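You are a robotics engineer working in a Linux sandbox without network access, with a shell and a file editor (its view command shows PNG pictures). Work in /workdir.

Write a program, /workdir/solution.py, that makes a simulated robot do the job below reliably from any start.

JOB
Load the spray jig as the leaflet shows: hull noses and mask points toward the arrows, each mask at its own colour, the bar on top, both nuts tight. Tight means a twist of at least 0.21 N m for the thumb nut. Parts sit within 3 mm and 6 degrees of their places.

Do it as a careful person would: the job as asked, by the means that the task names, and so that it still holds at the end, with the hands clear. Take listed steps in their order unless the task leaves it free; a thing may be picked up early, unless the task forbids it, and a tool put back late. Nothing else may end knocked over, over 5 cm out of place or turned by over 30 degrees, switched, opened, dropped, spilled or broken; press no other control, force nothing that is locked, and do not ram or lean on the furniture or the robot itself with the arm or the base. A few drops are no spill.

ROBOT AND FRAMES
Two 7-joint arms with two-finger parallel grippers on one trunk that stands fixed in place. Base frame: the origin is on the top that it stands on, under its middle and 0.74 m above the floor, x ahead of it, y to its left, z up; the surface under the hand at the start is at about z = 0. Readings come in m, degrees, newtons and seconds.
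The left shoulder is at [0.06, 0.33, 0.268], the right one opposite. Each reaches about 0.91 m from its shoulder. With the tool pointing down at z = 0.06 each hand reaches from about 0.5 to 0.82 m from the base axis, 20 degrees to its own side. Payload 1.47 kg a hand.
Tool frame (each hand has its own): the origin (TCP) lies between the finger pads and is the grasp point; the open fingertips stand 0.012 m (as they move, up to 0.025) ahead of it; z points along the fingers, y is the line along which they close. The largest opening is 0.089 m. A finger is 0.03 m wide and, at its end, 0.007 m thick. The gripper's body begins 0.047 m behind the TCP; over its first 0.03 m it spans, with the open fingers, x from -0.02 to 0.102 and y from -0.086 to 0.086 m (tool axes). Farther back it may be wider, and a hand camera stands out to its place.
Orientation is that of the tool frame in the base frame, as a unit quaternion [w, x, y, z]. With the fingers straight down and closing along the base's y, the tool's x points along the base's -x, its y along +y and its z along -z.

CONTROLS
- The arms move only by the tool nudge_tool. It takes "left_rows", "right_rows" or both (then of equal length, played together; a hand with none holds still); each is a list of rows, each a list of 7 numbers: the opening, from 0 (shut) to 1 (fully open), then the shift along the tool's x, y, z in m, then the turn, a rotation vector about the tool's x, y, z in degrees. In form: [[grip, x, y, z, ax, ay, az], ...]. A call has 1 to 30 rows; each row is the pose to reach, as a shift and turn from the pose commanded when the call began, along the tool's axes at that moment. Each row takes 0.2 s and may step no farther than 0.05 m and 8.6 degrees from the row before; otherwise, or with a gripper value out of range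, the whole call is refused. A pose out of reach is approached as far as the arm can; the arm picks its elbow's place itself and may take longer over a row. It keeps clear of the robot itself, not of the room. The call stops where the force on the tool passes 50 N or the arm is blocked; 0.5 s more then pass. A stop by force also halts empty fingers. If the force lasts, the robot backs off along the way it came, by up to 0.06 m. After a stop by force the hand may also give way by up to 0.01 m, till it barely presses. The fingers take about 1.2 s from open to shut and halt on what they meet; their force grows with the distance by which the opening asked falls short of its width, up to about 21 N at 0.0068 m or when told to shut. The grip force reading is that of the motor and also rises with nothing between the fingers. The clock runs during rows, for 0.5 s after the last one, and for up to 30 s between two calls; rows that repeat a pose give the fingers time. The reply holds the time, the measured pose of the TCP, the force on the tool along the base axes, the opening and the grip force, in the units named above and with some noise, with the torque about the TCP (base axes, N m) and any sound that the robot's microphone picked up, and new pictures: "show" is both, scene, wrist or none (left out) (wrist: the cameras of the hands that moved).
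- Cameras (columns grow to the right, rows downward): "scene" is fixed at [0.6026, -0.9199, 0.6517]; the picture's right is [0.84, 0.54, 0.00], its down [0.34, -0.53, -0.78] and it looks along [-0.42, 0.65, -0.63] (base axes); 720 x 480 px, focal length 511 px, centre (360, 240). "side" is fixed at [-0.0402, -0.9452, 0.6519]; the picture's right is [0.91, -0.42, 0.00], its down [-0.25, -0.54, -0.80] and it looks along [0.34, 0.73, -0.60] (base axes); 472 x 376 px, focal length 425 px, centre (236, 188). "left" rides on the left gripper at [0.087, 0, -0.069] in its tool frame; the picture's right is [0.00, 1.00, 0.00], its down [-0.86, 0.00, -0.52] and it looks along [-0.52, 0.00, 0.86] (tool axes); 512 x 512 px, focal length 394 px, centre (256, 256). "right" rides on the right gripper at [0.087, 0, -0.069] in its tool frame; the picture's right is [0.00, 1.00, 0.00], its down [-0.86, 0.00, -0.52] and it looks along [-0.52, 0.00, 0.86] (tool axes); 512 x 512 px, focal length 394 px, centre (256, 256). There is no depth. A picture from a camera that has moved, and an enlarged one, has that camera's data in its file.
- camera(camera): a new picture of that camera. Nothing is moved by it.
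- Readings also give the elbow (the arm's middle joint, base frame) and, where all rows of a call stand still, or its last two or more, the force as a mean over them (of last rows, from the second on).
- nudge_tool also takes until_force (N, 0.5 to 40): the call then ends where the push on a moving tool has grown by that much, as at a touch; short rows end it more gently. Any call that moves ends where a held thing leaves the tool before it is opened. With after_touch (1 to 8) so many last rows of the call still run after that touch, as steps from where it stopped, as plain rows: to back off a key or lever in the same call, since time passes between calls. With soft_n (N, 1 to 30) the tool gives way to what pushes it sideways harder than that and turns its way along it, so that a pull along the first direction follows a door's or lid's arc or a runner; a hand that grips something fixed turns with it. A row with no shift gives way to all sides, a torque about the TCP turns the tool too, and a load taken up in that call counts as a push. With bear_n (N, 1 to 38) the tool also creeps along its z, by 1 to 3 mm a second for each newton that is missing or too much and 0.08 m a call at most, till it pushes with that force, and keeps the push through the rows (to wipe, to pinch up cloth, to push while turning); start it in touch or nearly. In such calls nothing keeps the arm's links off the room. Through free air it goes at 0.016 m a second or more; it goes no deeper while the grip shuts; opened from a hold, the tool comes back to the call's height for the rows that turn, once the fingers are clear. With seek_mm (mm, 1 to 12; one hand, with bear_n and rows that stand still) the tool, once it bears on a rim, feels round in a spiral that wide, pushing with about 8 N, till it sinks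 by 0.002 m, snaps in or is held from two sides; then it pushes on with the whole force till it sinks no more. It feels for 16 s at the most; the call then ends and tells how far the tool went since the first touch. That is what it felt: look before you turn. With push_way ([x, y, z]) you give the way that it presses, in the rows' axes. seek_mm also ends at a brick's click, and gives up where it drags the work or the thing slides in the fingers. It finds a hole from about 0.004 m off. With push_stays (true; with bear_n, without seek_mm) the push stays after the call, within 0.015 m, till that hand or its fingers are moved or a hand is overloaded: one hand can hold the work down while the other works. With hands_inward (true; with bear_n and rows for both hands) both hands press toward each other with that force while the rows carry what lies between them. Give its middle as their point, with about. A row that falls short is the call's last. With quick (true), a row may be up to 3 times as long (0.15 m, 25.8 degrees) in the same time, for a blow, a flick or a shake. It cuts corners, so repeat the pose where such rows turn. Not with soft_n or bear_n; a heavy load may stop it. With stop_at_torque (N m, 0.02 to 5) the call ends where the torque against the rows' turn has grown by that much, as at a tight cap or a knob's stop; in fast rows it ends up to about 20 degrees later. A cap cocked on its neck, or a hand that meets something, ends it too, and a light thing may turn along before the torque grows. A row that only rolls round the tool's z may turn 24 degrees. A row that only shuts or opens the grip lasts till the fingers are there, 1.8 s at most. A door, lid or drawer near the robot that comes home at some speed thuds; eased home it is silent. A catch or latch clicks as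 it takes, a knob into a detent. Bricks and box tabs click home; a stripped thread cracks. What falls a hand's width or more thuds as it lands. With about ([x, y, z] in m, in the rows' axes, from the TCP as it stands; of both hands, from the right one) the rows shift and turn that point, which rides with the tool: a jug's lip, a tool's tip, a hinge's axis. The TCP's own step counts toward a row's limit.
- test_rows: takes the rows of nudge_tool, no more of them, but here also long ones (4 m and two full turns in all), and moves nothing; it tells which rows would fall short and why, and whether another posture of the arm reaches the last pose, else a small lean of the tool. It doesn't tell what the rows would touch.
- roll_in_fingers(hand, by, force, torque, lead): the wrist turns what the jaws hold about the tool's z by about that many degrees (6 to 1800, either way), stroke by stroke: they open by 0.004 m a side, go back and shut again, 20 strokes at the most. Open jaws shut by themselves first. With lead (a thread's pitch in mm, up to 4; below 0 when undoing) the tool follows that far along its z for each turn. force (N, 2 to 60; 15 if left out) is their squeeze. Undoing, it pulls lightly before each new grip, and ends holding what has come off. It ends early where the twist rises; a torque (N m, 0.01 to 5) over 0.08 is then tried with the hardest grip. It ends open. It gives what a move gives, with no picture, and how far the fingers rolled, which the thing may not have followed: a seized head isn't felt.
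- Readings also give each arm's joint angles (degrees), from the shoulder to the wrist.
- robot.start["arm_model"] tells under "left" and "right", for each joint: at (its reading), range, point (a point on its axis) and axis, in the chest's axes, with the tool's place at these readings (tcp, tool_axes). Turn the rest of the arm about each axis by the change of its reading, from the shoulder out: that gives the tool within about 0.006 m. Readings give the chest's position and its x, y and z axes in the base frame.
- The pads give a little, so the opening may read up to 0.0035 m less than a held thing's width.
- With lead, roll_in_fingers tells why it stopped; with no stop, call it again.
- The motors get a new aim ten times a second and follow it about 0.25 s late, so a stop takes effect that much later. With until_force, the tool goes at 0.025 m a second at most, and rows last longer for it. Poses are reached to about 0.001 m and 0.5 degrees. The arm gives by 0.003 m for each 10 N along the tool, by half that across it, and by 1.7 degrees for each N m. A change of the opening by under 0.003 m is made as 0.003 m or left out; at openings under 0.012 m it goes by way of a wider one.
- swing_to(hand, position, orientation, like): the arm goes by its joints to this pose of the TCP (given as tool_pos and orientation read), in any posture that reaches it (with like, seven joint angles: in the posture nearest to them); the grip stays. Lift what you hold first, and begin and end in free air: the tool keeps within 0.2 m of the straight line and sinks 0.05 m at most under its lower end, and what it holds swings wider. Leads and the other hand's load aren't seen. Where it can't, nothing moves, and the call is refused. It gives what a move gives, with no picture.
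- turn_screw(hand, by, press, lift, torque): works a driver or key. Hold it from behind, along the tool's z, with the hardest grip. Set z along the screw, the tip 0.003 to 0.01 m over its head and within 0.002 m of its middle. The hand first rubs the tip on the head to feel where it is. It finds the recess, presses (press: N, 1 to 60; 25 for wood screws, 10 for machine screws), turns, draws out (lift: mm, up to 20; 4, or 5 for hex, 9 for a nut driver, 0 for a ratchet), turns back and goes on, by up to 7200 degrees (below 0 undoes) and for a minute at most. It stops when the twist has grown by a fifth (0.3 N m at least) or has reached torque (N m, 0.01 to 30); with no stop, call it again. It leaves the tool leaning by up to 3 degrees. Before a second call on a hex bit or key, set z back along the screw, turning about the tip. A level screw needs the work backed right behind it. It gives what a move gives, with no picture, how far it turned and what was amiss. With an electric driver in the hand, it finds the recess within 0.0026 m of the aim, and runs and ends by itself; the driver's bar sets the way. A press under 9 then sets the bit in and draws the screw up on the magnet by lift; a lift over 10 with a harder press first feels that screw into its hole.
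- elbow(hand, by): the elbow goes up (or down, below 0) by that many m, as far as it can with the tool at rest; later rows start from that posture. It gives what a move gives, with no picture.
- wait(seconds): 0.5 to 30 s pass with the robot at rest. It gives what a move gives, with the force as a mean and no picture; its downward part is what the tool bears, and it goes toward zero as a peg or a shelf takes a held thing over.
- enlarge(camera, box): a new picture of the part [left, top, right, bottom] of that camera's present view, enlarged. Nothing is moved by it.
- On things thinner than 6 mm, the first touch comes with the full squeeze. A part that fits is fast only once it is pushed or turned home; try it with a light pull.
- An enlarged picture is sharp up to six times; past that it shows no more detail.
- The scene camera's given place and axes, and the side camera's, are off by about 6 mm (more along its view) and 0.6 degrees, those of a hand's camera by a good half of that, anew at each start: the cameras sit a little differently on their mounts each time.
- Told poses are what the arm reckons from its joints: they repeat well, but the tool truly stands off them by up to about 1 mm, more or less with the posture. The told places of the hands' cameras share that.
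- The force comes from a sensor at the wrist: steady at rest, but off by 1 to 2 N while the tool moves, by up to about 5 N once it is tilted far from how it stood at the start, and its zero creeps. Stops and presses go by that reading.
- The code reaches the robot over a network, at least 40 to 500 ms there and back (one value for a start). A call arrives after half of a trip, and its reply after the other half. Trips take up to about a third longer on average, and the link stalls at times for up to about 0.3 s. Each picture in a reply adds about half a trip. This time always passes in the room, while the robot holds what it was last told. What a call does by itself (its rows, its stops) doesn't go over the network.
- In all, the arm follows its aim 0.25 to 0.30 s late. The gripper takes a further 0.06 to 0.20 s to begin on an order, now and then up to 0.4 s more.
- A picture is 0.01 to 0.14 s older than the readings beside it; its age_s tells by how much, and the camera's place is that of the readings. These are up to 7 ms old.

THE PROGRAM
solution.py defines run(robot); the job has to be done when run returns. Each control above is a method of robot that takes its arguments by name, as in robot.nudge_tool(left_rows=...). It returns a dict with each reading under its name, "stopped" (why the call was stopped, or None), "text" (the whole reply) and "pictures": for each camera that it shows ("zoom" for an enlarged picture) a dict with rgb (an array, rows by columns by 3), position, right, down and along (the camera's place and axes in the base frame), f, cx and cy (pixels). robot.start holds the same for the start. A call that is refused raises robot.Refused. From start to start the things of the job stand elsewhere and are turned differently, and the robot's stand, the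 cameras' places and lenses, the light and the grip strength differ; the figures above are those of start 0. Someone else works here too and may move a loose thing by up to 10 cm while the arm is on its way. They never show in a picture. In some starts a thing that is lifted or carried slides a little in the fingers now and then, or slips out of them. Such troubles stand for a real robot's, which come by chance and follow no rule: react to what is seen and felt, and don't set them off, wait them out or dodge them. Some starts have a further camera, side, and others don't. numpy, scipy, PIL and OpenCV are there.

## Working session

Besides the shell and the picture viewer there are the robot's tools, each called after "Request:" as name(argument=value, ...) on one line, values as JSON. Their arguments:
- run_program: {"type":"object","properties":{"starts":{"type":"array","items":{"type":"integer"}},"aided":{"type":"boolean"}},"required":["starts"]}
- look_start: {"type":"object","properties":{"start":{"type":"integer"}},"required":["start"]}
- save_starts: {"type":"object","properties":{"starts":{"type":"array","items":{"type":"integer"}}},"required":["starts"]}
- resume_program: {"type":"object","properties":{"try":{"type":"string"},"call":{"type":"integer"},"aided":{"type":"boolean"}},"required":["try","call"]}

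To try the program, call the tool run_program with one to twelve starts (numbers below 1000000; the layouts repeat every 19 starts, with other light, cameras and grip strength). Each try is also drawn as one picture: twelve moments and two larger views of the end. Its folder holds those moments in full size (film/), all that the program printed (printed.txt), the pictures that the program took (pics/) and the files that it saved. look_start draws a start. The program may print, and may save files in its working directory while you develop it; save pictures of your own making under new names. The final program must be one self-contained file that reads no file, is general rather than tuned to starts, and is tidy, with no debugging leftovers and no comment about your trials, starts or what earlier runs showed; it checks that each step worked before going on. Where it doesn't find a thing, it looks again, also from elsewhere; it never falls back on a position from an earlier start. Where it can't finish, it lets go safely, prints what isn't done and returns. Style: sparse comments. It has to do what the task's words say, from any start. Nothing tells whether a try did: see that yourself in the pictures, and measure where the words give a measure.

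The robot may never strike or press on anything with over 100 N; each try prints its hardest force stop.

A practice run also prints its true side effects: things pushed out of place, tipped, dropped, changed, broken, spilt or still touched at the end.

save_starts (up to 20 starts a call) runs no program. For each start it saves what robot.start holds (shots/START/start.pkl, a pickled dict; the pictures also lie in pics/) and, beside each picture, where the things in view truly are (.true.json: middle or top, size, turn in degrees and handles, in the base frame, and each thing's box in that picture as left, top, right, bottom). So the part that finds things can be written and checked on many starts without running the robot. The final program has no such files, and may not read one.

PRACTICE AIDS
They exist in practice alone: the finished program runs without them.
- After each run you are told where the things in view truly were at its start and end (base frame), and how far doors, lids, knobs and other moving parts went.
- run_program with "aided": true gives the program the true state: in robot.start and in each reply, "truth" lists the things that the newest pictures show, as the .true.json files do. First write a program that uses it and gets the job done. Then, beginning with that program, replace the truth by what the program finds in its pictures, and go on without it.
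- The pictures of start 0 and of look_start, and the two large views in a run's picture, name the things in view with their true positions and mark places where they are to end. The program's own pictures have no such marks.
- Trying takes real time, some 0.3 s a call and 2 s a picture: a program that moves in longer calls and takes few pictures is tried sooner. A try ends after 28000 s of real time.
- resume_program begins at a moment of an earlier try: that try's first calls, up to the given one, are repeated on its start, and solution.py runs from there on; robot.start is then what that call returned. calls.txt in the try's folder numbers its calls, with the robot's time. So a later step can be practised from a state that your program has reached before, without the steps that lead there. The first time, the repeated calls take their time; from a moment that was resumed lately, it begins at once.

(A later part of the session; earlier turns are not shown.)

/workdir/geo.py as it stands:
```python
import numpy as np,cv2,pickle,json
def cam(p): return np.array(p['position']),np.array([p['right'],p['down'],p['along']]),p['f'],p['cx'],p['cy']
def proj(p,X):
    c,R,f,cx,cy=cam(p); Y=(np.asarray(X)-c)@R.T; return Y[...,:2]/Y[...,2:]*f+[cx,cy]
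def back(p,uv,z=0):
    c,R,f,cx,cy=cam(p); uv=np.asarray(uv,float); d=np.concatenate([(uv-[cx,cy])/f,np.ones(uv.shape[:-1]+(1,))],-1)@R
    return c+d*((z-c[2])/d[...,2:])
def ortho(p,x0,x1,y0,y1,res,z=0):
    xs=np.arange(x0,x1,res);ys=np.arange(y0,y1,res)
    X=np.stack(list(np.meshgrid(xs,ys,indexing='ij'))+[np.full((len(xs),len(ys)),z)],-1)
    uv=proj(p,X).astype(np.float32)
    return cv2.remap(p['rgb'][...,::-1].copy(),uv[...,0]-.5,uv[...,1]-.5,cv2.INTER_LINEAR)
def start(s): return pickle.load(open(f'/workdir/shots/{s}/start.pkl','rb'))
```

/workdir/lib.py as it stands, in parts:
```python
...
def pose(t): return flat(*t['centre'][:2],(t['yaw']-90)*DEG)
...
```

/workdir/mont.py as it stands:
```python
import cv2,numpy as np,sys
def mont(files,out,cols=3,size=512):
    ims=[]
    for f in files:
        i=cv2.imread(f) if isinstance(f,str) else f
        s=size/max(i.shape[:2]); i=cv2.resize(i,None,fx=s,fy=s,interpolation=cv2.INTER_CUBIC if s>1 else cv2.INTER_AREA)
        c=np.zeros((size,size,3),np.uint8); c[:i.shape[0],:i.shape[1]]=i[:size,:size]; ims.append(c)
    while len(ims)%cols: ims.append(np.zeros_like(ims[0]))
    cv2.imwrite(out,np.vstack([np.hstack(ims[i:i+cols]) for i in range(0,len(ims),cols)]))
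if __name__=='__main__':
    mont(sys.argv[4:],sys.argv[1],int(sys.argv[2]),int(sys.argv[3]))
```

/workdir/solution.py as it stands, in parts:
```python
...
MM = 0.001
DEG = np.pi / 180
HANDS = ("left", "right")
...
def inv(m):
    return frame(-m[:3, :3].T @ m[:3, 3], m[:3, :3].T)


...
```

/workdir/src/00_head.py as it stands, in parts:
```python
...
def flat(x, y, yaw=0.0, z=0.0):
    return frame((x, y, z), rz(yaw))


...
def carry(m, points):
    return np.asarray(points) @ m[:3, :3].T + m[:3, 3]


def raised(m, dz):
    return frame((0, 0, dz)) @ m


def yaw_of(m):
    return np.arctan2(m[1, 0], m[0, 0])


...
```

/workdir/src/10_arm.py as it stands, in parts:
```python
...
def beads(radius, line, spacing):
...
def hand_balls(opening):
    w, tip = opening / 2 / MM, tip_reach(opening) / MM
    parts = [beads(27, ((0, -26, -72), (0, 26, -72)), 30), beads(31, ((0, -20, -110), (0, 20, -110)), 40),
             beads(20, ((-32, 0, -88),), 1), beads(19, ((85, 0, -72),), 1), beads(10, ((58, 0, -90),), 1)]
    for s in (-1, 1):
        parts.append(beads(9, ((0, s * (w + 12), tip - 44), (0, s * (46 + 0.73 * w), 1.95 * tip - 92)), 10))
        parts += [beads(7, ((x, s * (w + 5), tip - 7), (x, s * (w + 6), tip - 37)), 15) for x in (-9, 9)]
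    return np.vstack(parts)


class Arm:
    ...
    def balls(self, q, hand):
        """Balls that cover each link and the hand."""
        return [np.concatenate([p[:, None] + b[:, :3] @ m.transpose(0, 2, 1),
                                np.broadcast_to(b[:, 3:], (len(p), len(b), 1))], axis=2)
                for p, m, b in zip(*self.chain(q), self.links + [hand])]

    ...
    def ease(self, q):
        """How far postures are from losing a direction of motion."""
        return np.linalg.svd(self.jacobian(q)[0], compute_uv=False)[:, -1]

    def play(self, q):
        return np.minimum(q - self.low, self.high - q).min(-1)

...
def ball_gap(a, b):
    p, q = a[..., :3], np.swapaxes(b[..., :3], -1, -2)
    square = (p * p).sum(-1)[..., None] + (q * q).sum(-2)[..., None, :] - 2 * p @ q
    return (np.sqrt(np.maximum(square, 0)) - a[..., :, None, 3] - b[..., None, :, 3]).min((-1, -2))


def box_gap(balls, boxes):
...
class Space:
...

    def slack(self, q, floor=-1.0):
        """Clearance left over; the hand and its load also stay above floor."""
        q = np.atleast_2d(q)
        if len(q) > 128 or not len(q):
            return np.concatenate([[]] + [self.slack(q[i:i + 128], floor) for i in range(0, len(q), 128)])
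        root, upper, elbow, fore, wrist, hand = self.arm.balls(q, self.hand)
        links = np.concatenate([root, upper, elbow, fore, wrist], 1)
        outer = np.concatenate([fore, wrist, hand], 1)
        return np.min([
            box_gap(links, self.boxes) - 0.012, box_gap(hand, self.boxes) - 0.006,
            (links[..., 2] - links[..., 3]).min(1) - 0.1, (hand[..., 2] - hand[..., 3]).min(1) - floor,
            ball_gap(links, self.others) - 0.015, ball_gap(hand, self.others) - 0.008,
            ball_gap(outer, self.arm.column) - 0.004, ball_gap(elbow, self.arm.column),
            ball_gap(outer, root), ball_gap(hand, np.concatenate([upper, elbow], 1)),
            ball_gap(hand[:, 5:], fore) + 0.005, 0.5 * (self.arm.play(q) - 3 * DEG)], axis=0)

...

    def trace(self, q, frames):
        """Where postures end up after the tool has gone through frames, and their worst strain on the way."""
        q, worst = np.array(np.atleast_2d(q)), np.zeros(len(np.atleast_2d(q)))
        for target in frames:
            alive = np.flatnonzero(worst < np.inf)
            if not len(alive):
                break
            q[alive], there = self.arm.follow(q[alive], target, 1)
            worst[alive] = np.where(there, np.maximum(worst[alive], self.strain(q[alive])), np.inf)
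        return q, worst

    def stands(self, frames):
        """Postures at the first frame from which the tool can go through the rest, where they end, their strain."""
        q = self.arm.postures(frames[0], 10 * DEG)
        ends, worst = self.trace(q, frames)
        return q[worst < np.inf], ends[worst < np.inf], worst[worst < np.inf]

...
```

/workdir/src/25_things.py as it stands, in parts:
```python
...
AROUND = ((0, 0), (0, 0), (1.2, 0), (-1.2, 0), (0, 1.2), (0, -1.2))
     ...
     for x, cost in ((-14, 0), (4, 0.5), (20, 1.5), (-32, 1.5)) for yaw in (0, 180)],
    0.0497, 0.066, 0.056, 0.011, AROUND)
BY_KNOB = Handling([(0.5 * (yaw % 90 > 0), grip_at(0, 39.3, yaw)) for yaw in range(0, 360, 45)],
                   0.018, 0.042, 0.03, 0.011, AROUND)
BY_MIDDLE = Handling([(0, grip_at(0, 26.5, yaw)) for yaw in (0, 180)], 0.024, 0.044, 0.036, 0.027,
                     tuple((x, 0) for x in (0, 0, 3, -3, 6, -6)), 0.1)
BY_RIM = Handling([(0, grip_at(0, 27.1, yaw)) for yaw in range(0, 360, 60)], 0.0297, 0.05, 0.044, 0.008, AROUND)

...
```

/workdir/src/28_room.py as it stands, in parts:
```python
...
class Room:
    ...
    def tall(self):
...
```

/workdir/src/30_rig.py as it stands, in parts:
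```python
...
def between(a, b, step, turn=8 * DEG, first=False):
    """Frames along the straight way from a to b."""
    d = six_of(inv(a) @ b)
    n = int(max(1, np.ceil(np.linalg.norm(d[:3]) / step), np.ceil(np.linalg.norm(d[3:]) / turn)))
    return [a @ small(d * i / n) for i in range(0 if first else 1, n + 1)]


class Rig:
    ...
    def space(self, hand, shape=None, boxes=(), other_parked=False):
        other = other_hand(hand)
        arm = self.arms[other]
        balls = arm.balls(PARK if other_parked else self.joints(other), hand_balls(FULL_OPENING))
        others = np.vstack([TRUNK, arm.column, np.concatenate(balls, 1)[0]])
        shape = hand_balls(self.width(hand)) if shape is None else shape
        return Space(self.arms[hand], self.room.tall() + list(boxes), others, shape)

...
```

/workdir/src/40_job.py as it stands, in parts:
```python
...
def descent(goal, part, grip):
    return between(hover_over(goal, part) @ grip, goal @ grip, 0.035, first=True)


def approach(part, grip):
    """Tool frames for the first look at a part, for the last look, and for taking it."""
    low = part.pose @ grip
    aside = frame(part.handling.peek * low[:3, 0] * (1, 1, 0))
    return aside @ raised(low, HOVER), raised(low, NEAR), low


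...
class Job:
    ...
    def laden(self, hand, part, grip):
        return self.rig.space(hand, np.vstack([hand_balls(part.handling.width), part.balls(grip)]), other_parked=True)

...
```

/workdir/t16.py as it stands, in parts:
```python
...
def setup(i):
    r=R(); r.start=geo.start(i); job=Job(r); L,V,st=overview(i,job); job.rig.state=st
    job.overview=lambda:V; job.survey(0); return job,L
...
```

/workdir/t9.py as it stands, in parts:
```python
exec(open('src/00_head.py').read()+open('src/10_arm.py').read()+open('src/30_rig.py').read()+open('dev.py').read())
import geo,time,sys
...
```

```bash
cd /workdir && cat src/40_job.py
```

```text
# ---------------------------------------------------------------- the job

HOVER, NEAR = 0.105, 0.04
BAR_TOP, NUT_REST = 0.0685, 0.076
PITCH = 1.25
TWISTS = (0.3, 0.3, 0.27, 0.25, 0.235)


@dataclass
class Plan:
    """A way to move a part: the postures are those over it, after the lift, and over its goal."""
    cost: float
    hand: str
    grip: np.ndarray
    goal: int
    over: np.ndarray
    lifted: np.ndarray
    arrived: np.ndarray


def hover_over(goal, part):
    return raised(goal, max(HOVER - goal[2, 3], part.handling.depth + 0.035))


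def descent(goal, part, grip):
    return between(hover_over(goal, part) @ grip, goal @ grip, 0.035, first=True)


def approach(part, grip):
    """Tool frames for the first look at a part, for the last look, and for taking it."""
    low = part.pose @ grip
    aside = frame(part.handling.peek * low[:3, 0] * (1, 1, 0))
    return aside @ raised(low, HOVER), raised(low, NEAR), low


def looking_down(x, y, z, yaws):
    return [frame((x, y, z), rz(yaw) @ np.diag([1.0, -1.0, -1.0])) @ inv(MOUNT) for yaw in yaws]


def distinct(plans, count):
    """The cheapest plans that differ from each other."""
    kept = []
    for plan in sorted(plans, key=lambda p: p.cost):
        if len(kept) < count and all(np.abs(np.r_[plan.lifted - k.lifted, plan.arrived - k.arrived]).max() > 25 * DEG
                                     for k in kept):
            kept.append(plan)
    return kept


class Job:
    def __init__(self, robot):
        self.room = Room()
        self.rig = Rig(robot, self.room)
        self.eyes = {hand: Eye() for hand in HANDS}
        self.hulls = [Part(HULL, BY_SIDES) for _ in NESTS]
        self.masks = {colour: Part(kind, BY_KNOB) for colour, kind in MASKS.items()}
        self.bar = Part(BAR, BY_MIDDLE)
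        self.nuts = [Part(NUT, BY_RIM) for _ in range(2)]
        self.parts = [self.bar, *self.masks.values(), *self.hulls, *self.nuts]
        self.jig = None
        self.nest_of = {}
        self.tight = []
        self.held = None

    def do(self):
        self.persist(self.survey)
        for hand in HANDS:
            self.persist(self.calibrate, hand)
        for hull in sorted(self.hulls, key=self.elbow_room):
            self.persist(self.load, hull, [flat(0, y * MM, 0, 0.014) for y in NESTS if not self.at(self.hulls, y)])
        for colour, mask in self.masks.items():
            hull, = self.at(self.hulls, self.nest_of[colour])
            self.persist(self.load, mask, [flat(0.6 * hull.seat[0, 3], hull.seat[1, 3], 0, 0.0275)])
        self.persist(self.load, self.bar, [flat(0, 0, yaw * DEG, 0.0565) for yaw in (-90, 90)])
        for nut in self.nuts:
            studs = [y for y in (-STUD, STUD) if not self.at(self.nuts, y)]
            self.persist(self.load, nut, [flat(0, y * MM, yaw * DEG, NUT_REST) for y in studs for yaw in (0, 90, 180, 270)])
            self.persist(self.tighten, nut)

    def persist(self, step, *args, attempts=8):
        for attempt in range(attempts):
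            try:
                return step(*args, attempt=attempt)
            except Trouble as trouble:
                print(f"{step.__name__}: {trouble}")
                self.let_go()
        raise Trouble(f"{step.__name__} failed {attempts} times")

    def at(self, parts, y):
        return [part for part in parts if part.seat is not None and abs(part.seat[1, 3] - y * MM) < 0.02]

    def elbow_room(self, part):
        if part.pose is None:
            return np.inf
        return min(np.linalg.norm((part.pose[:3, 3] - arm.shoulder)[:2]) for arm in self.rig.arms.values())

    def undone(self):
        return ([f"{part.kind.name} not in place" for part in self.parts if part.seat is None]
                + ["nut not tight" for nut in self.nuts if nut.seat is not None and nut not in self.tight])

    # ------------------------------------------------------------ looking

    def look(self, hand):
        picture = self.rig.picture(hand)
        return View(self.eyes[hand], picture, self.rig.tool(hand)[:3, 3], self.rig.width(hand))

    def withdraw(self):
        for hand in sorted(HANDS, key=lambda hand: -abs(self.rig.tool(hand)[1, 3])):
            self.rig.park(hand)

    def overview(self):
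        """Pictures from high above, with the jaws open and shut so as to see past them."""
        self.withdraw()
        views = []
        for hand in HANDS:
            for opening in (FULL_OPENING, 0.0):
                self.rig.jaws(hand, opening)
                views.append(self.look(hand))
        return views

    def vantages(self):
        """Closer views over the whole table, one after the other."""
        low, high = self.room.bounds(0.0)
        for y in np.linspace(high[1] - 0.12, low[1] + 0.12, 5):
            hand = HANDS[bool(y < 0)]
            self.rig.park(other_hand(hand))
            for x in (0.18, high[0] - 0.14):
                try:
                    self.rig.jaws(hand, FULL_OPENING)
                    self.rig.reach(hand, looking_down(x, y, 0.5, np.arange(0, 360, 30) * DEG))
                except Trouble:
                    continue
                yield [self.look(hand)]

    def survey(self, attempt):
        views = self.overview()
        self.room.survey(views)
        for seen in chain([views], self.vantages()):
            score, place = search([v.without(self.room.screen()) for v in seen], JIG, *self.room.bounds())[0]
            if score > 0.65:
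                self.jig = place
                return self.take_stock(views)
        raise Trouble("the jig isn't in sight")

    def take_stock(self, views, heights=(0.0,)):
        """Finds the parts whose poses aren't known."""
        for part in self.parts:
            if part.pose is None:
                self.spot(part, [v.without(self.room.screen()) for v in views], *self.room.bounds(), heights)

    def others(self, part):
        return [other.outline() for other in self.parts if other is not part and other.pose is not None]

    def spot(self, part, views, low, high, heights=(0.0,)):
        views = [view.without(self.others(part)) for view in views]
        found = [one for z in heights for one in search(views, part.kind, low, high, z, 2)]
        score, pose = max((one for one in found if self.room.open_at(one[1][:3, 3])), key=lambda one: one[0],
                          default=(0, None))
        part.pose = pose if score > (0.86 if part.kind is NUT else 0.66) else None
        return part.pose is not None

    def find(self, part):
        """Looks for a part over the whole table, then from elsewhere."""
        for other in self.parts:
            if other.seat is None:
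                other.pose = None
        self.take_stock(self.overview())
        if part.pose is None:
            for views in self.vantages():
                self.take_stock(views, (0.0, 0.02))
                if part.pose is not None:
                    return
            raise Trouble(f"the {part.kind.name} isn't in sight")

    def calibrate(self, hand, attempt):
        """Looks at the empty jig from several sides, to learn the camera's mount and the nests' colours."""
        self.rig.park(other_hand(hand))
        self.rig.jaws(hand, FULL_OPENING)
        views, places = [], []
        first = yaw_of(self.rig.tool(hand)) + attempt * 25 * DEG
        for turn, z in ((-100, 0.2), (-20, 0.13), (20, 0.21), (100, 0.15), (180, 0.19)):
            yaws = first + (turn + np.array([0, -20, 20])) * DEG
            try:
                self.rig.reach(hand, [fingers_down(*self.jig[:2, 3], z, yaw) @ flat(-0.01, 0) for yaw in yaws])
            except Trouble:
                continue
            views.append(self.look(hand))
            middle, yaw = self.jig[:2, 3], yaw_of(self.jig)
            places.append(search(views[-1:], JIG, middle - 0.03, middle + 0.03, turns=(yaw - 0.08, yaw + 0.08))[0][1])
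        self.jig = calibrate(views, JIG, places)
        arrows = np.stack([carry(self.jig, grid((62, 66, 70, 74), (y - 4, y, y + 4), 14.2)) for y in NESTS])
        match = {colour: np.multiply(*mosaic(views, [v.likeness(colour, 1.5) for v in views], arrows)).mean(1)
                 for colour in MASKS}
        self.nest_of = {colour: NESTS[match[colour].argmax()] for colour in MASKS}
        if len(set(self.nest_of.values())) < len(NESTS):
            raise Trouble("the arrows' colours are unclear")

    def see_jig(self, view):
        view = view.without(self.others(None))
        seen = fit(view, JIG.edges, self.jig, leeway(1.0, 0.5, 0.1, 0.5), 0.002)
        if seen.support < 0.6:
            seen = max(seen, fit(view, JIG.edges, self.jig, leeway(5, 0.5, 0.1, 3), 0.008), key=lambda f: f.support)
        if seen.support < 0.45:
            raise Trouble("the jig isn't where it was")
        self.jig = flat(*seen.pose[:2, 3], yaw_of(seen.pose), seen.pose[2, 3])
        for part in self.parts:
            if part.seat is not None:
                part.pose = self.jig @ part.seat

    def see_loose(self, view, part):
        """Finds a part near where it was last seen and measures it."""
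        last = part.pose
        if not self.spot(part, [view], last[:2, 3] - 0.13, last[:2, 3] + 0.13, (last[2, 3],)):
            raise Trouble(f"the {part.kind.name} isn't where it was")
        if abs(wrap(yaw_of(part.pose) - yaw_of(last))) > np.pi / 2 and part.kind is BAR:
            part.pose = part.pose @ flat(0, 0, np.pi)
        seen = fit(view, part.kind.edges, part.pose, leeway(3, 0.5, 0.3, 6 * (part.kind is not NUT) + 0.01))
        if seen.support < 0.5:
            part.pose = None
            raise Trouble(f"the {part.kind.name} doesn't lie as expected")
        part.pose = seen.pose if tilt_of(seen.pose) > 2 * DEG else flat(*seen.pose[:2, 3], yaw_of(seen.pose), last[2, 3])

    def see_held(self, view, part):
        """Measures how a part sits in the fingers."""
        guess = view.tool @ inv(part.grip)
        turn = 0.01 if part.kind is NUT else 1
        seen = fit(view, part.kind.edges, guess, leeway(1.5, 0.7, 0.7, 2 * turn), 0.003)
        if seen.support < 0.7:
            loose = fit(view, part.kind.edges, guess, leeway(5, 4, 6, 8 * turn), 0.007)
            seen = loose if loose.support > seen.support + 0.1 else seen
        if seen.support < 0.5:
            raise Trouble(f"the {part.kind.name} has shifted in the fingers")
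        part.pose, part.grip = seen.pose, inv(seen.pose) @ view.tool

    # ------------------------------------------------------------ planning

    def clutter(self, part):
        """Boxes round the low things that the fingers must miss when they take a part."""
        boxes = [box(other.pose, other.kind.corners) for other in self.parts
                 if other is not part and other.pose is not None and other.seat is None]
        x, y, _ = carry(inv(self.jig), part.pose[:3, 3])
        if abs(x) > 0.08 or abs(y) > 0.165:
            boxes += [box(self.jig, grid((-73, 83), (-164, 164), 0, 14)), box(self.jig, grid((-61, 58), (-120, 120), 40)),
                      *(box(self.jig, grid((-10, 10), (y - 10, y + 10), 0, 84)) for y in (-STUD, STUD))]
        return boxes

    def laden(self, hand, part, grip):
        return self.rig.space(hand, np.vstack([hand_balls(part.handling.width), part.balls(grip)]), other_parked=True)

    def options(self, hand, part, grip, goals, over, lifted, cost):
        plans = []
        for n, goal in enumerate(goals):
            arrived, _, strain = self.laden(hand, part, grip).stands(descent(goal, part, grip))
            total = cost[:, None] + strain + 0.8 * np.abs(lifted[:, None] - arrived) @ TRAVEL
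            for i, j in zip(*np.unravel_index(np.argsort(total, None)[:60], total.shape)):
                plans.append(Plan(total[i, j], hand, grip, n, over[i], lifted[i], arrived[j]))
        return plans

    def feasible(self, part, plans, count, tries):
        for plan in distinct(plans, count):
            if self.laden(plan.hand, part, plan.grip).route(plan.lifted, plan.arrived, FLOOR, self.rig.rng, LEVEL, tries):
                return plan
        return None

    def plan(self, part, goals, attempt):
        """Chooses the hand, the grip and the goal for a part."""
        shape, clutter = hand_balls(part.handling.opening), self.clutter(part)
        for thorough in (False, True):
            plans = []
            for cost, grip in part.handling.grips:
                if not thorough and any(plan.cost < cost + 4 for plan in plans) and cost:
                    continue
                first, last, low = approach(part, grip)
                way = between(first, last, 0.04, first=True) + [low, last, raised(low, HOVER)]
                for hand in HANDS:
                    over, lifted, strain = self.rig.space(hand, shape, clutter, True).stands(way)
                    strain = strain + cost + 0.5 * self.rig.effort(hand, over) + self.rig.rng.uniform(0, 0.7 * attempt)
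                    if len(over):
                        plans += self.options(hand, part, grip, goals, over, lifted, strain)
            plan = self.feasible(part, plans, 25, 0) or thorough and self.feasible(part, plans, 8, 150)
            if plan:
                return plan
        return None

    def clearings(self, part):
        """Free places on the table, within easy reach, where a part can be put down and taken anew."""
        spots = floor_grid(np.arange(0.22, 0.52, 0.03), np.arange(-0.42, 0.45, 0.03), 0.02).reshape(-1, 3)
        boxes = self.room.tall() + self.clutter(part) + [box(self.jig, JIG.corners)]
        gap = box_gap(np.c_[spots, np.zeros(len(spots))][:, None], boxes)
        usable = (gap > 0.085) & (np.linalg.norm(spots - part.pose[:3, 3], axis=1) > 0.08)
        spots = sorted(spots[usable], key=lambda spot: np.hypot(spot[0] - 0.4, spot[1] - 0.5 * part.pose[1, 3]))
        return [flat(x, y, yaw * DEG) for x, y, _ in spots[:9:3] for yaw in (0, 90, 180, 270)]

    # ------------------------------------------------------------ handling

    def load(self, part, seats, attempt):
        if part.pose is None or attempt in (3, 6):
            self.find(part)
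        plan = self.plan(part, [self.jig @ seat for seat in seats], attempt)
        if plan is None:
            self.relay(part, attempt)
            raise Trouble(f"the {part.kind.name} had to be put down on the way")
        hand, seat = plan.hand, seats[plan.goal]
        self.take(part, plan)
        self.convey(hand, part, self.jig @ seat)
        self.insert(hand, part, seat)
        self.check_seat(hand, part, seat)

    def relay(self, part, attempt):
        goals = self.clearings(part)
        plan = self.plan(part, goals, attempt)
        if plan is None:
            raise Trouble(f"the {part.kind.name} is out of reach")
        self.take(part, plan)
        self.held = (plan.hand, part, goals[plan.goal])

    def take(self, part, plan):
        rig, hand, name = self.rig, plan.hand, part.kind.name
        rig.park(other_hand(hand))
        rig.rise(hand)
        rig.jaws(hand, part.handling.opening)
        rig.travel(hand, plan.over)
        planned = part.pose
        self.see_loose(self.look(hand), part)
        distance, angle = apart(planned, part.pose)
        if distance > 0.016 or angle > 12 * DEG:
            raise Trouble(f"the {name} lies elsewhere")
        _, last, low = approach(part, plan.grip)
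        rig.glide(hand, raised(low, HOVER), last)
        view = self.look(hand)
        if fit(view, part.kind.edges, part.pose, leeway(0.8, 0.5, 0.3, 0.8), 0.002).support < 0.5:
            self.see_loose(view, part)
            raise Trouble(f"the {name} has been moved")
        rig.settle(hand, last)
        if rig.feel(hand, low, 5) > 2 * MM:
            raise Trouble(f"the fingers met something above the {name}")
        rig.settle(hand, low, 0.8 * MM)
        if abs(rig.jaws(hand, 0.0) - part.handling.width) > 2.5 * MM:
            rig.jaws(hand, part.handling.opening)
            raise Trouble(f"the grip on the {name} is wrong")
        part.grip, self.held = plan.grip, (hand, part, part.pose)
        rig.glide(hand, raised(low, HOVER))
        self.see_held(self.look(hand), part)

    def convey(self, hand, part, goal):
        here = self.rig.joints(hand)[None]
        plans = self.options(hand, part, part.grip, [goal], here, here, np.zeros(1))
        plan = self.feasible(part, plans, 12, 0) or self.feasible(part, plans, 6, 300)
        if plan is None:
            raise Trouble(f"no way to carry the {part.kind.name}")
        self.rig.travel(hand, plan.arrived, part.balls(part.grip))

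    def insert(self, hand, part, seat):
        """Aims by the pictures and lowers the part by touch, till it goes all the way down."""
        rig, how = self.rig, part.handling
        for x, y in how.trials:
            rig.glide(hand, hover_over(self.jig @ seat, part) @ part.grip)
            view = self.look(hand)
            self.see_held(view, part)
            self.see_jig(view)
            goal = self.jig @ seat @ flat(x * MM, y * MM)
            above = raised(goal, how.depth + 0.01)
            rig.glide(hand, above @ part.grip)
            self.see_held(self.look(hand), part)
            rig.settle(hand, above @ part.grip, 0.4 * MM, 0.2 * DEG)
            height = rig.feel(hand, raised(goal, -0.004) @ part.grip, 5, 0.0025) - 0.004
            self.check_hold(hand, part)
            if height < 0.003:
                part.pose, self.held = self.jig @ seat, None
                rig.jaws(hand, how.release)
                return
            print(f"the {part.kind.name} stopped {height / MM:.0f} mm above its place")
            rig.glide(hand, raised(rig.tool(hand), 0.012))
        raise Trouble(f"the {part.kind.name} doesn't go in")

    def check_hold(self, hand, part):
        if self.rig.width(hand) < part.handling.width - 0.006:
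            raise Trouble(f"the {part.kind.name} slipped out")

    def check_seat(self, hand, part, seat):
        self.rig.glide(hand, raised(self.rig.tool(hand), 0.085))
        view = self.look(hand)
        self.see_jig(view)
        near = [other.outline() for other in self.parts if other.seat is not None and other.seat[2, 3] > seat[2, 3]]
        seen = fit(view.without(near), part.kind.edges, self.jig @ seat, leeway(1.5, 1.5, 1, 2 * (part.kind is not NUT) + 0.01))
        off = six_of(inv(self.jig @ seat) @ seen.pose)
        print(part.kind.name, round(seen.support, 2), np.round(off[:3] / MM, 1), np.round(off[3:] / DEG, 1))
        part.pose = seen.pose
        if seen.support < 0.5 or np.hypot(*off[:2]) > 2.2 * MM or off[2] > 3 * MM or np.abs(off[3:]).max() > 3 * DEG:
            raise Trouble(f"the {part.kind.name} doesn't sit right")
        part.seat = seat @ flat(*off[:2]) if part.kind is HULL else seat

    def let_go(self):
        """Puts down what is still held, and lifts the hands clear."""
        for _ in range(3):
            try:
                if self.held:
                    self.put_down(*self.held)
                for hand in HANDS:
                    self.rig.rise(hand)
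                return
            except Trouble as trouble:
                print(f"letting go: {trouble}")

    def put_down(self, hand, part, place):
        rig = self.rig
        if rig.width(hand) < part.handling.width - 0.006:
            part.pose = self.held = None
            return
        bottom = carry(rig.tool(hand) @ inv(part.grip), part.kind.corners)[:, 2].min()
        if np.linalg.norm((rig.tool(hand) @ inv(part.grip) - place)[:2, 3]) > 0.03:
            rig.glide(hand, raised(rig.tool(hand), max(0, HOVER - bottom)))
            self.convey(hand, part, place)
        if rig.tool(hand)[2, 3] > (raised(place, 0.05) @ part.grip)[2, 3]:
            rig.glide(hand, raised(place, 0.05) @ part.grip)
        rig.feel(hand, raised(place, -0.006) @ part.grip, 4, 0.003)
        rig.jaws(hand, part.handling.opening)
        part.pose, self.held = place, None

    # ------------------------------------------------------------ the nuts

    def rolling_stand(self, nut):
        """The hand, posture and tool frame that leave the most room to roll a nut."""
        best = (np.inf,)
        for hand in HANDS:
            space = self.rig.space(hand, hand_balls(BY_RIM.release), other_parked=True)
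            for yaw in np.arange(0, 360, 45):
                low = flat(*nut.pose[:2, 3], z=nut.pose[2, 3]) @ grip_at(0, 27.1, yaw)
                turns = np.r_[30:91:30, 60:-91:-30] * DEG
                over, _, strain = space.stands([raised(low, 0.07), raised(low, 0.03), low, *(low @ flat(0, 0, t) for t in turns)])
                cost = strain + 0.5 * self.rig.effort(hand, over) + 0.5 * over[:, 6] ** 2
                if len(cost) and cost.min() < best[0]:
                    best = (cost.min(), hand, over[cost.argmin()], yaw)
        if best[0] == np.inf:
            raise Trouble("no room to turn the nut")
        return best[1:]

    def see_nut(self, hand, nut):
        """Measures how high a nut stands on its stud."""
        view = self.look(hand)
        self.see_jig(view)
        fits = [fit(view, NUT.edges, raised(nut.pose, dz), leeway(0.4, 3, 0.3, 0.01), 0.003) for dz in (0, -0.004, 0.004)]
        seen = max(fits, key=lambda f: f.support)
        if seen.support < 0.45:
            raise Trouble("the nut isn't seen on its stud")
        height = (inv(self.jig) @ seen.pose)[2, 3]
        nut.seat = flat(*nut.seat[:2, 3], z=float(np.clip(height, BAR_TOP, NUT_REST + 0.002)))
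        nut.pose = self.jig @ nut.seat
        print('nut', round(seen.support, 2), round(height / MM, 1))
        return height

    def tighten(self, nut, attempt):
        rig = self.rig
        hand, over, yaw = self.rolling_stand(nut)
        rig.park(other_hand(hand))
        rig.rise(hand)
        rig.jaws(hand, BY_RIM.release)
        rig.travel(hand, over)
        self.see_nut(hand, nut)

        def hold(height):
            return flat(*nut.pose[:2, 3], z=max(height, BAR_TOP)) @ grip_at(0, 27.1, yaw)

        height = nut.pose[2, 3]
        rig.glide(hand, raised(hold(height), 0.02))
        if rig.feel(hand, hold(height), 5) > 2 * MM:
            raise Trouble("the fingers met something above the nut")
        twists, tight = list(TWISTS), False
        while twists and not tight:
            rig.settle(hand, hold(height), 0.4 * MM)
            twist = twists.pop(0) if height < BAR_TOP - MM else twists[0]
            reply = rig.roll(hand, 540, PITCH, twist)
            print(twist, reply["fingers rolled"], reply["stopped"], np.degrees(rig.joints(hand)).round())
            height -= reply["fingers rolled"] / 360 * PITCH * MM
            tight = "torque asked" in (reply["stopped"] or "")
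            if reply["stopped"] and not tight:
                break
            rig.turn_back(hand, hold(height))
        rig.glide(hand, raised(rig.tool(hand), 0.07))
        nut.seat[2, 3] = max(height, BAR_TOP)
        if self.see_nut(hand, nut) > BAR_TOP + 2.5 * MM:
            raise Trouble("the nut hasn't gone down")
        if not tight:
            raise Trouble("the nut's twist stayed too low")
        self.tight.append(nut)


def run(robot):
    job = Job(robot)
    try:
        job.do()
    except Trouble as trouble:
        print(f"Giving up: {trouble}")
    job.let_go()
    try:
        job.withdraw()
    except Trouble as trouble:
        print(f"The hands stay just above the work: {trouble}")
    print("Not done: " + ", ".join(job.undone()) if job.undone() else "The jig is loaded and both nuts are tight.")
```

```bash
cd /workdir && cat lib.py lay.py t16.py dev.py && ls runs && ls shots | head -40
```

```text
import glob,pickle,json,time,sys
for f in sorted(glob.glob('/workdir/src/*.py')): exec(compile(open(f).read(),f,'exec'))
from lay import layout
from mont import mont
np.set_printoptions(precision=2,suppress=True,linewidth=200)
def pose(t): return flat(*t['centre'][:2],(t['yaw']-90)*DEG)
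def true0(i):
    out=[]
    for f in glob.glob(f"/workdir/shots/{i}/pics/*.true.json"): out+=json.load(open(f))["things"]
    return out
def true_pose(t):
    n=t['name']; P=pose(t); P[2,3]=t['foot_top_z'][0]
    if n=='spray jig': return P@flat(-.005,0)
    if 'cast' in n: return P@flat(.004,0)
    if 'bar' in n: return P@flat(0,0,np.pi/2)
    if 'leaf' in n: return P@flat(.0965,0,np.pi)
    return P
def draw(v,kind,P,z=1,im=None,col=(255,0,255)):
    if im is None:
        im=v.rgb[...,::-1].astype(np.uint8).copy(); im[v.shown<.5]=im[v.shown<.5]*.5+(60,0,0); im=cv2.resize(im,None,fx=z,fy=z,interpolation=cv2.INTER_CUBIC)
    pts=kind.edges[0][:,0] if len(kind.edges) else kind.spots[0][2]
    for q in v.pixels(carry(P,pts)): cv2.circle(im,tuple(int(a) for a in (q*z-.5)*16),12,col,-1,cv2.LINE_AA,4)
    return im
import pickle,glob,numpy as np
def layout(i):
    d=f'runs/010_start{i}/' if i<12 else f'runs/011_start{i+19}/'
    T={}
    for n in ('left0','left1','right0','right1'):
        for t in pickle.load(open(d+n+'.pkl','rb'))[2]:
            T[(t['name'],round(t['centre'][0],2),round(t['centre'][1],2))]=t
    return list(T.values()),d
if __name__=='__main__':
  for i in range(19):
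    L,d=layout(i); s=''
    for key in ('spray jig','clamp','cast','mask','nut','leaflet'):
        s+=' '+key[-4:]+':'+''.join(f"({t['centre'][0]*100:.0f},{t['centre'][1]*100:.0f},{t['yaw']-90:.0f})" if key!='nut' else f"({t['centre'][0]*100:.0f},{t['centre'][1]*100:.0f})" for t in L if key in t['name'] and (key!='spray jig' or t['name']==key))
    print(i,s)
from lib import *
import geo
class R: pass
def overview(i,job):
    L,d=layout(i); V=[]
    for h in HANDS:
        for k in '01':
            raw,st,_=pickle.load(open(d+h+k+'.pkl','rb')); V.append(View(job.eyes[h],raw,st[h+'_tool_pos'],st[h+'_width']))
    return L,V,st
def setup(i):
    r=R(); r.start=geo.start(i); job=Job(r); L,V,st=overview(i,job); job.rig.state=st
    job.overview=lambda:V; job.survey(0); return job,L
if __name__=='__main__':
  jit=float(sys.argv[2]); rng=np.random.default_rng(5)
  for i in range(int(sys.argv[1]),19,2):
    job,L=setup(i); s=f'{i} '; t0=time.time()
    hs=[flat(0,y*MM,0,.014) for y in NESTS]
    todo=[(p,hs) for p in sorted(job.hulls,key=job.elbow_room)]+[(p,[flat(0,y*MM,0,.0275)]) for p,y in zip(job.masks.values(),NESTS)]+[(job.bar,[flat(0,0,a*DEG,.0565) for a in(-90,90)])]
    ns=[flat(0,y*MM,a*DEG,.076) for y in(-148,148) for a in(0,90,180,270)]; todo+=[(p,ns) for p in job.nuts]
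    for p,seats in todo:
        if p.pose is None: s+='MISSING '; continue
        if jit and p is not job.bar:
            P0=p.pose
            for _ in range(50):
                p.pose=P0@flat(0,0,an:=rng.uniform(0,7))@flat(jit,0,-an+rng.uniform(-.5,.5)*(p.kind is not NUT))
                pts=np.c_[p.outline(),np.zeros(8)][None]; 
                if box_gap(pts,job.room.tall()+job.clutter(p)+[box(job.jig,JIG.corners)])[0]>.02 and job.elbow_room(p)>.13 and p.pose[0,3]>.04 and p.pose[1,3]>job.room.right+.06: break
            else: p.pose=P0
        pl=job.plan(p,[job.jig@x for x in seats],0)
        if pl is None:
            pl=job.plan(p,job.clearings(p),0); s+=f'{p.kind.name[0]}:'+('RELAY ' if pl else f'FAIL{p.pose[:2,3]} '); p.pose=None; continue
        s+=f'{p.kind.name[0]}:{pl.hand[0]}{pl.cost:.0f}'+('p' if abs(pl.grip[2,0])>.1 else '')+' '
        p.seat=seats[pl.goal]; p.pose=job.jig@p.seat
        if p.kind is HULL: hs.pop(pl.goal)
        if p.kind is NUT: ns[:]=[x for x in ns if x[1,3]!=p.seat[1,3]]; h,q,y=job.rolling_stand(p); s+=f'{h[0]}{np.degrees(q).round().astype(int).tolist()} '.replace(', ',',')
    print(s,f'{time.time()-t0:.0f}s',flush=True)
import pickle
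np.set_printoptions(precision=4,suppress=True,linewidth=200)
def note(r):
    return ' | '.join(l for l in r['text'].split('\n') if not any(l.startswith(p) for p in('t:','left_','right_','chest','head','left joints','right joints')))
def report(g,h,T,w):
    r=g.state;e=six_of(inv(T)@g.tool(h))
    print(w,h,r['t'],g.tool(h)[:3,3].round(4),'err',(e[:3]/MM).round(1),(e[3:]/DEG).round(2),'F',g.force(h),'M',r[h+'_moment'],'w',r[h+'_width'],r[h+'_grasp_force'],note(r)[:300])
def snap(g,h,name,box=None):
    r=g.call('camera',camera=h) if box is None else g.call('enlarge',camera=h,box=box)
    pic=r['pictures'][h if box is None else 'zoom']
    cv2.imwrite(name+'.png',pic['rgb'][...,::-1]); pickle.dump((pic,{k:v for k,v in g.state.items() if k!='pictures'},r.get('truth')),open(name+'.pkl','wb'))
    return r.get('truth')
class TrueRoom:
    def __init__(s,truth):
        T={t['name']:t for t in truth}; jar=T['green paint jar']['centre']; L=T['spray jig leaflet']
        s.boxes=[(flat(0,jar[1]+0.93+1),np.array([3,1,3.])),(flat(jar[0]+0.09+1,0),np.array([1,3,3.])),
          (flat(*L['centre'][:2],(L['yaw']+90)*DEG,0.133)@frame(axes=ry(36*DEG)),np.array([0.01,0.215,0.17]))]
    def tall(s): return s.boxes
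MOUNT=frame((0.0868,0,-0.0689),Rotation.from_matrix(np.array([[0,1,0],[-0.856,0,-0.517],[-0.517,0,0.856]]).T).as_matrix())
def views(c,at,rolls=range(0,360,30)):
    a=unit(np.array(at,float)-c); x=unit(np.cross((0.01,0,1),a)); B=np.array([x,np.cross(a,x),a]).T
    return [frame(c,B@rz(r*DEG))@inv(MOUNT) for r in rolls]
002_start9
003_start0
004_start14
005_start12
006_start12
007_start12
008_start1
009_start1
010_start0
010_start1
010_start10
010_start11
010_start2
010_start3
010_start4
010_start5
010_start6
010_start7
010_start8
010_start9
011_start31
011_start32
011_start33
011_start34
011_start35
011_start36
011_start37
012_start1
013_start1
014_start1
015_start1
016_start1
0
1
10
11
12
13
14
15
16
17
18
2
3
4
5
6
7
8
9
```

View /workdir/start0/pics/000_scene.png

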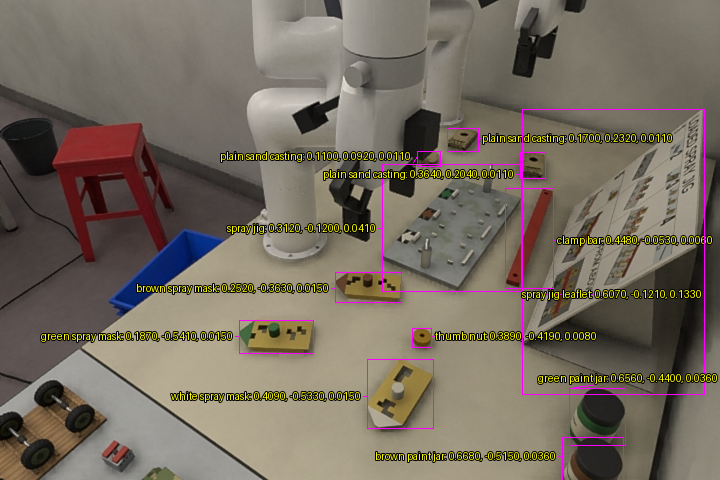

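```bash
cd /workdir && export OMP_NUM_THREADS=1 OPENBLAS_NUM_THREADS=1 && python3 lay.py && cat > t17.py <<'EOF'
from t16 import *
for i in (3,7,8,11,14):
    job,L=setup(i)
    p=job.bar
    for q in job.hulls+list(job.masks.values()): q.pose=None
    print(i,'bar',p.pose[:2,3],yaw_of(p.pose)/DEG,'in jig',(inv(job.jig)@p.pose)[:2,3],'in leaflet',(inv(job.room.leaflet)@p.pose)[:2,3], 'jig in leaflet',(inv(job.room.leaflet)@job.jig)[:2,3])
    shape,clutter=hand_balls(p.handling.opening),job.clutter(p)
    for cost,grip in p.handling.grips:
        first,last,low=approach(p,grip)
        way=between(first,last,.04,first=True)+[low,last,raised(low,HOVER)]
        b=np.c_[carry(low,shape[:,:3]),shape[:,3]][None]
        print('   gaps room',[round(box_gap(b,[x])[0]/MM) for x in job.room.tall()],'clutter',[round(box_gap(b,[x])[0]/MM) for x in clutter])
        for h in HANDS:
            sp=job.rig.space(h,shape,clutter,True)
            print('    ',h,len(sp.stands(way)[0]),len(sp.stands([first])[0]),len(sp.stands([low])[0]),[len(job.laden(h,p,grip).stands(descent(job.jig@flat(0,0,a*DEG,.0565),p,grip))[0]) for a in (-90,90)])
EOF
python3 t17.py
```

```text
0   jig:(31,-12,-180) lamp:(45,-5,-173) cast:(11,9,5)(36,20,-256)(17,23,-268) mask:(19,-54,-150)(25,-36,-153)(41,-53,-89) nut:(54,17)(39,-42) flet:
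1   jig:(31,8,-180) lamp:(45,8,-182) cast:(51,41,0)(24,36,-139)(42,56,-4) mask:(24,-32,-120)(26,-18,-88)(35,-25,-78) nut:(38,35)(37,-14) flet:
2   jig:(22,16,-176) lamp:(44,18,-180) cast:(38,24,-265)(38,55,8)(25,58,-213) mask:(20,-34,25)(29,-8,-180)(34,-20,-4) nut:(44,39)(50,-12) flet:
3   jig:(26,13,-180) lamp:(39,13,-180) cast:(26,41,-235)(11,48,-62)(40,51,-104) mask:(41,-32,-39)(20,-11,-172)(31,-20,1) nut:(38,42)(41,-8) flet:
4   jig:(31,18,-180) lamp:(44,13,-182) cast:(30,43,-169)(31,52,-193)(26,67,-80) mask:(18,-25,-49)(19,-6,-172)(33,-15,2) nut:(45,40)(29,-5) flet:
5   jig:(31,-12,-180) lamp:(45,-16,-181) cast:(12,4,-166)(28,24,-151)(42,31,77) mask:(14,-55,-154)(29,-36,-176)(30,-48,38) nut:(49,13)(45,-40) flet:
6   jig:(31,18,-180) lamp:(45,15,-185) cast:(17,47,-3)(40,54,-232)(57,44,34) mask:(38,-28,84)(18,-7,-230)(33,-15,26) nut:(39,44)(36,-6) flet:
7   jig:(31,18,-180) lamp:(43,17,-180) cast:(29,40,-190)(23,52,-243)(28,64,-19) mask:(17,-21,-149)(35,-5,-189)(18,-7,32) nut:(40,44)(50,-10) flet:
8   jig:(26,3,-180) lamp:(38,6,-178) cast:(43,45,13)(28,28,-182)(22,53,24) mask:(28,-38,-172)(28,-19,-168)(27,-29,-1) nut:(38,26)(40,-16) flet:
9   jig:(21,-2,-180) lamp:(33,-4,-182) cast:(6,17,-161)(19,28,-101)(21,47,-108) mask:(15,-49,-259)(18,-24,-177)(22,-37,-179) nut:(40,29)(28,-31) flet:
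10   jig:(31,3,-180) lamp:(43,-3,-184) cast:(35,24,5)(32,34,-229)(53,38,21) mask:(46,-34,39)(25,-20,-192)(30,-32,22) nut:(47,20)(51,-23) flet:
11   jig:(28,17,-184) lamp:(49,16,-180) cast:(46,54,-211)(31,44,-211)(17,44,-143) mask:(31,-28,-222)(29,-6,-170)(35,-16,-19) nut:(44,44)(42,-3) flet:
12   jig:(31,18,-180) lamp:(44,18,-180) cast:(22,43,-101)(48,53,-141)(34,56,-180) mask:(46,-31,40)(26,-5,-3)(36,-17,1) nut:(34,44)(57,-6) flet:
13   jig:(24,7,-189) lamp:(40,16,1) cast:(30,32,-177)(30,42,-6)(37,52,-146) mask:(29,-37,-42)(35,-16,-178)(20,-24,1) nut:(40,37)(40,-23) flet:
14   jig:(26,18,-180) lamp:(37,16,-181) cast:(44,58,-246)(8,47,-38)(28,50,54) mask:(42,-30,-111)(16,-5,-181)(38,-16,-28) nut:(39,42)(44,-7) flet:
15   jig:(26,13,-180) lamp:(39,14,-174) cast:(21,36,12)(26,46,-151)(21,59,-29) mask:(25,-33,54)(44,-18,-103)(8,-20,19) nut:(36,38)(41,-7) flet:
16   jig:(31,18,-180) lamp:(44,17,-185) cast:(19,42,-158)(53,50,89)(32,53,-86) mask:(44,-24,-181)(19,-5,5)(21,-15,0) nut:(38,40)(40,-18) flet:
17   jig:(26,18,-180) lamp:(40,20,-177) cast:(47,47,20)(14,54,-115)(22,70,-222) mask:(28,-27,-91)(33,-5,-174)(24,-13,1) nut:(26,40)(44,-13) flet:
18   jig:(31,13,-180) lamp:(44,5,-179) cast:(39,36,-4)(16,40,-171)(33,56,-121) mask:(30,-37,-102)(34,-12,-193)(50,-24,-194) nut:(42,45)(51,-12) flet:
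3 bar [0.39 0.13] 90.85688385880051 in jig [-0.13  0.  ] in leaflet [-0.04 -0.06] jig in leaflet [-0.17 -0.05]
   gaps room [228, 506, 704, -1, 67, 372, 434, 307] clutter [188, 174, 22, 19, 113, 137]
     left 0 45 0 [38, 38]
     right 0 16 0 [24, 26]
   gaps room [228, 558, 652, -1, 67, 327, 386, 265] clutter [242, 122, 22, 19, 143, 111]
     left 0 35 0 [38, 38]
     right 0 30 0 [26, 24]
7 bar [0.42 0.17] 89.3674245282059 in jig [-0.11  0.01] in leaflet [-0.06 -0.04] jig in leaflet [-0.17 -0.04]
   gaps room [247, 510, 692, 17, 87, 432, 374, 307] clutter [165, 237, 3, 7, 100, 123]
     left 0 45 0 [44, 42]
     right 0 16 0 [11, 7]
   gaps room [247, 562, 640, 17, 87, 386, 331, 268] clutter [219, 186, 3, 7, 135, 90]
     left 0 35 0 [42, 44]
     right 0 22 0 [7, 11]
8 bar [0.38 0.06] 92.34634336905832 in jig [-0.11 -0.02] in leaflet [-0.09  0.03] jig in leaflet [-0.2   0.01]
   gaps room [238, 472, 728, 49, 120, 331, 398, 461] clutter [179, 113, 2, 6, 83, 148]
     left 0 41 0 [32, 34]
     right 0 12 0 [31, 31]
   gaps room [238, 524, 676, 49, 120, 287, 352, 412] clutter [126, 165, 2, 6, 109, 110]
     left 0 31 0 [34, 32]
     right 0 33 0 [31, 31]
11 bar [0.49 0.15] 89.3674245282059 in jig [-0.21  0.01] in leaflet [-0.04 -0.03] jig in leaflet [-0.24 -0.02]
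   gaps room [180, 528, 674, 0, 67, 391, 326, 259] clutter [188, 157, 83, 80, 187, 174]
     left 0 40 0 [40, 38]
     right 0 0 0 [18, 18]
   gaps room [180, 580, 622, 0, 67, 342, 279, 215] clutter [241, 110, 83, 80, 192, 174]
     left 0 31 0 [38, 40]
     right 0 16 0 [18, 18]
14 bar [0.37 0.16] 89.3674245282059 in jig [-0.11  0.02] in leaflet [-0.08 -0.04] jig in leaflet [-0.18 -0.01]
   gaps room [240, 520, 680, 35, 105, 359, 296, 418] clutter [161, 193, 0, 5, 107, 109]
     left 0 44 0 [36, 36]
     right 0 20 0 [19, 17]
   gaps room [240, 572, 628, 35, 105, 316, 258, 372] clutter [215, 142, 0, 5, 145, 81]
     left 0 34 0 [36, 36]
     right 0 27 0 [17, 19]
```

```bash
cd /workdir && export OMP_NUM_THREADS=1 OPENBLAS_NUM_THREADS=1 && python3 - <<'EOF'
import re
s=open('src/10_arm.py').read()
old=s[s.index("    def slack(self, q, floor=-1.0):"):s.index("    def trace(self, q, frames):")]
new='''    def gaps(self, q, floor=-1.0):
        """Clearance left over for the hand among the boxes, and for all the rest; the hand stays above floor."""
        q = np.atleast_2d(q)
        if len(q) > 128 or not len(q):
            return np.hstack([np.zeros((2, 0))] + [self.gaps(q[i:i + 128], floor) for i in range(0, len(q), 128)])
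        root, upper, elbow, fore, wrist, hand = self.arm.balls(q, self.hand)
        links = np.concatenate([root, upper, elbow, fore, wrist], 1)
        outer = np.concatenate([fore, wrist, hand], 1)
        return np.array([box_gap(hand, self.boxes), np.min([
            box_gap(links, self.boxes) - 0.012,
            (links[..., 2] - links[..., 3]).min(1) - 0.1, (hand[..., 2] - hand[..., 3]).min(1) - floor,
            ball_gap(links, self.others) - 0.015, ball_gap(hand, self.others) - 0.008,
            ball_gap(outer, self.arm.column) - 0.004, ball_gap(elbow, self.arm.column),
            ball_gap(outer, root), ball_gap(hand, np.concatenate([upper, elbow], 1)),
            ball_gap(hand[:, 5:], fore) + 0.005, 0.5 * (self.arm.play(q) - 3 * DEG)], axis=0)])

    def slack(self, q, floor):
        return (self.gaps(q, floor) - ((0.006,), (0,))).min(0)

    def strain(self, q):
        """How undesirable postures are; infinite where they collide."""
        hand, rest = self.gaps(q)
        cost = 300 * np.maximum(0, 0.015 - hand) + 120 * np.maximum(0, 0.035 - rest)
        cost += 40 * np.maximum(0, 0.09 - self.arm.ease(q)) + 3 * np.maximum(0, 25 * DEG - self.arm.play(q))
        return np.where(np.minimum(hand, rest) > 0, cost + 0.25 * (q[:, [0, 2, 4]] ** 2).sum(1), np.inf)

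'''
s=s.replace(old,new)
s=s.replace("parts += [beads(7, ((x, s * (w + 5), tip - 7), (x, s * (w + 6), tip - 37)), 15) for x in (-9, 9)]","parts += [beads(7, ((x, s * (w + 3), tip - 7), (x, s * (w + 6), tip - 37)), 15) for x in (-9, 9)]")
open('src/10_arm.py','w').write(s)
s=open('src/25_things.py').read()
s=s.replace("0.0497, 0.066, 0.056, 0.011, AROUND)","0.0497, 0.062, 0.056, 0.011, AROUND)").replace("0.018, 0.042, 0.03, 0.011","0.018, 0.036, 0.03, 0.011").replace("0.024, 0.044, 0.036, 0.027","0.024, 0.035, 0.034, 0.027").replace("0.0297, 0.05, 0.044, 0.008","0.0297, 0.044, 0.044, 0.008")
open('src/25_things.py','w').write(s)
EOF
(python3 t16.py 0 0 > /tmp/a0.txt 2>&1 & python3 t16.py 1 0 > /tmp/a1.txt 2>&1; wait); sort -n /tmp/a0.txt /tmp/a1.txt
```

```text
0 h:r7 h:r4 h:r5 g:r5 b:r8 w:r4 b:l2 n:r4 r[-1,-38,13,159,10,59,5] n:l4 l[55,-9,-6,137,-1,53,5]  9s
1 h:r7 h:l6 h:l4 g:l7 b:l3 w:r4 b:r3 n:l4 r[46,33,26,83,-15,67,-15] n:r3 r[23,-17,22,143,8,53,-5]  10s
2 h:l5 h:r5 h:l5 g:RELAY b:r3 w:l4 b:r4 n:l4 r[49,-13,14,140,4,53,15] n:r5 r[71,40,9,69,-6,71,35]  18s
3 h:l10 h:l7 h:l3 g:r4 b:r4 w:l4 b:r6 n:l5 r[30,-16,27,142,9,53,5] n:r6 r[66,37,9,74,-6,69,-15]  11s
4 h:l4 h:l4 h:l4 g:l9 b:l3 w:l4 b:r3 n:l4 l[48,-10,2,137,0,53,5] n:l5 l[6,-43,-4,162,-3,61,5]  8s
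5 h:r4 h:r4 h:l7 g:r7 b:r4 w:r3 b:r3 n:r4 r[0,-39,13,159,10,60,5] n:l3 l[53,-10,-3,137,-1,53,5]  8s
6 h:l10 h:l3 h:l5 g:r5 b:l3 w:l3 b:l3 n:l4 l[57,-10,-8,137,-2,53,5] n:l5 l[7,-44,-7,162,-5,62,5]  11s
7 h:l5 h:l5 h:l3 g:l8 b:r2 w:l4 b:l5 n:l3 l[51,-11,-1,138,0,53,5] n:l5 l[7,-44,-6,162,-5,61,5]  8s
8 h:r4 h:l5 h:l5 g:r8 b:l3 w:l6 b:l5 n:l3 r[33,-30,13,154,8,56,-5] n:l4 r[46,21,25,101,-10,60,-15]  10s
9 h:r7 h:l14 h:l9 g:r12 b:l5 w:r11 b:r3 n:l4 l[55,14,18,110,-5,57,-15] n:l5 r[41,7,32,119,-5,55,-15]  13s
10 h:l4 h:l9 h:l3 g:r3 b:l3 w:r4 b:l5 n:r4 r[45,22,22,99,-9,61,25] n:r3 r[16,-24,23,148,11,55,-15]  11s
11 h:l8p h:l4 h:l4 g:r5 b:l3 w:r3 b:l7 n:l3 l[34,-14,20,141,6,53,5] n:l6 l[5,-51,-2,166,-2,65,5]  9s
12 h:l8p h:l3 h:l3 g:r5 b:r4 w:r3 b:l3 n:l4 l[-7,-44,5,162,4,61,-5] n:r6 l[55,-12,-6,139,-2,53,5]  8s
13 h:l3 h:l5 h:l3 g:r7 b:l3 w:l5 b:l3 n:l4 r[53,25,20,95,-9,62,-15] n:r4 r[25,-37,32,155,22,60,-5]  9s
14 h:l11 h:l5 h:l5 g:r5 b:r4 w:r3 b:r5 n:l3 l[37,-18,18,144,7,53,5] n:r7 r[70,51,7,50,-5,79,-15]  13s
15 h:r7 h:l4 h:l5 g:l9 b:l4 w:r15 b:r3 n:l4 r[31,-15,25,141,8,53,5] n:r5 r[64,38,11,73,-7,70,-15]  9s
16 h:l8p h:l3 h:l4 g:r5 b:l4 w:l3 b:l3 n:l4 l[53,-10,-4,137,-1,53,5] n:l6 l[7,-43,-6,162,-5,61,5]  9s
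17 h:l6 h:l5 h:l9 g:l8 b:r3 w:l3 b:r4 n:l7 l[51,-74,-42,164,-41,86,-5] n:l4 l[39,-17,14,143,5,53,5]  10s
18 h:l11p h:l3 h:l3 g:r6 b:r3 w:r4 b:r3 n:l4 l[1,-40,10,160,7,60,5] n:r4 r[50,-8,0,135,0,53,5]  10s
```

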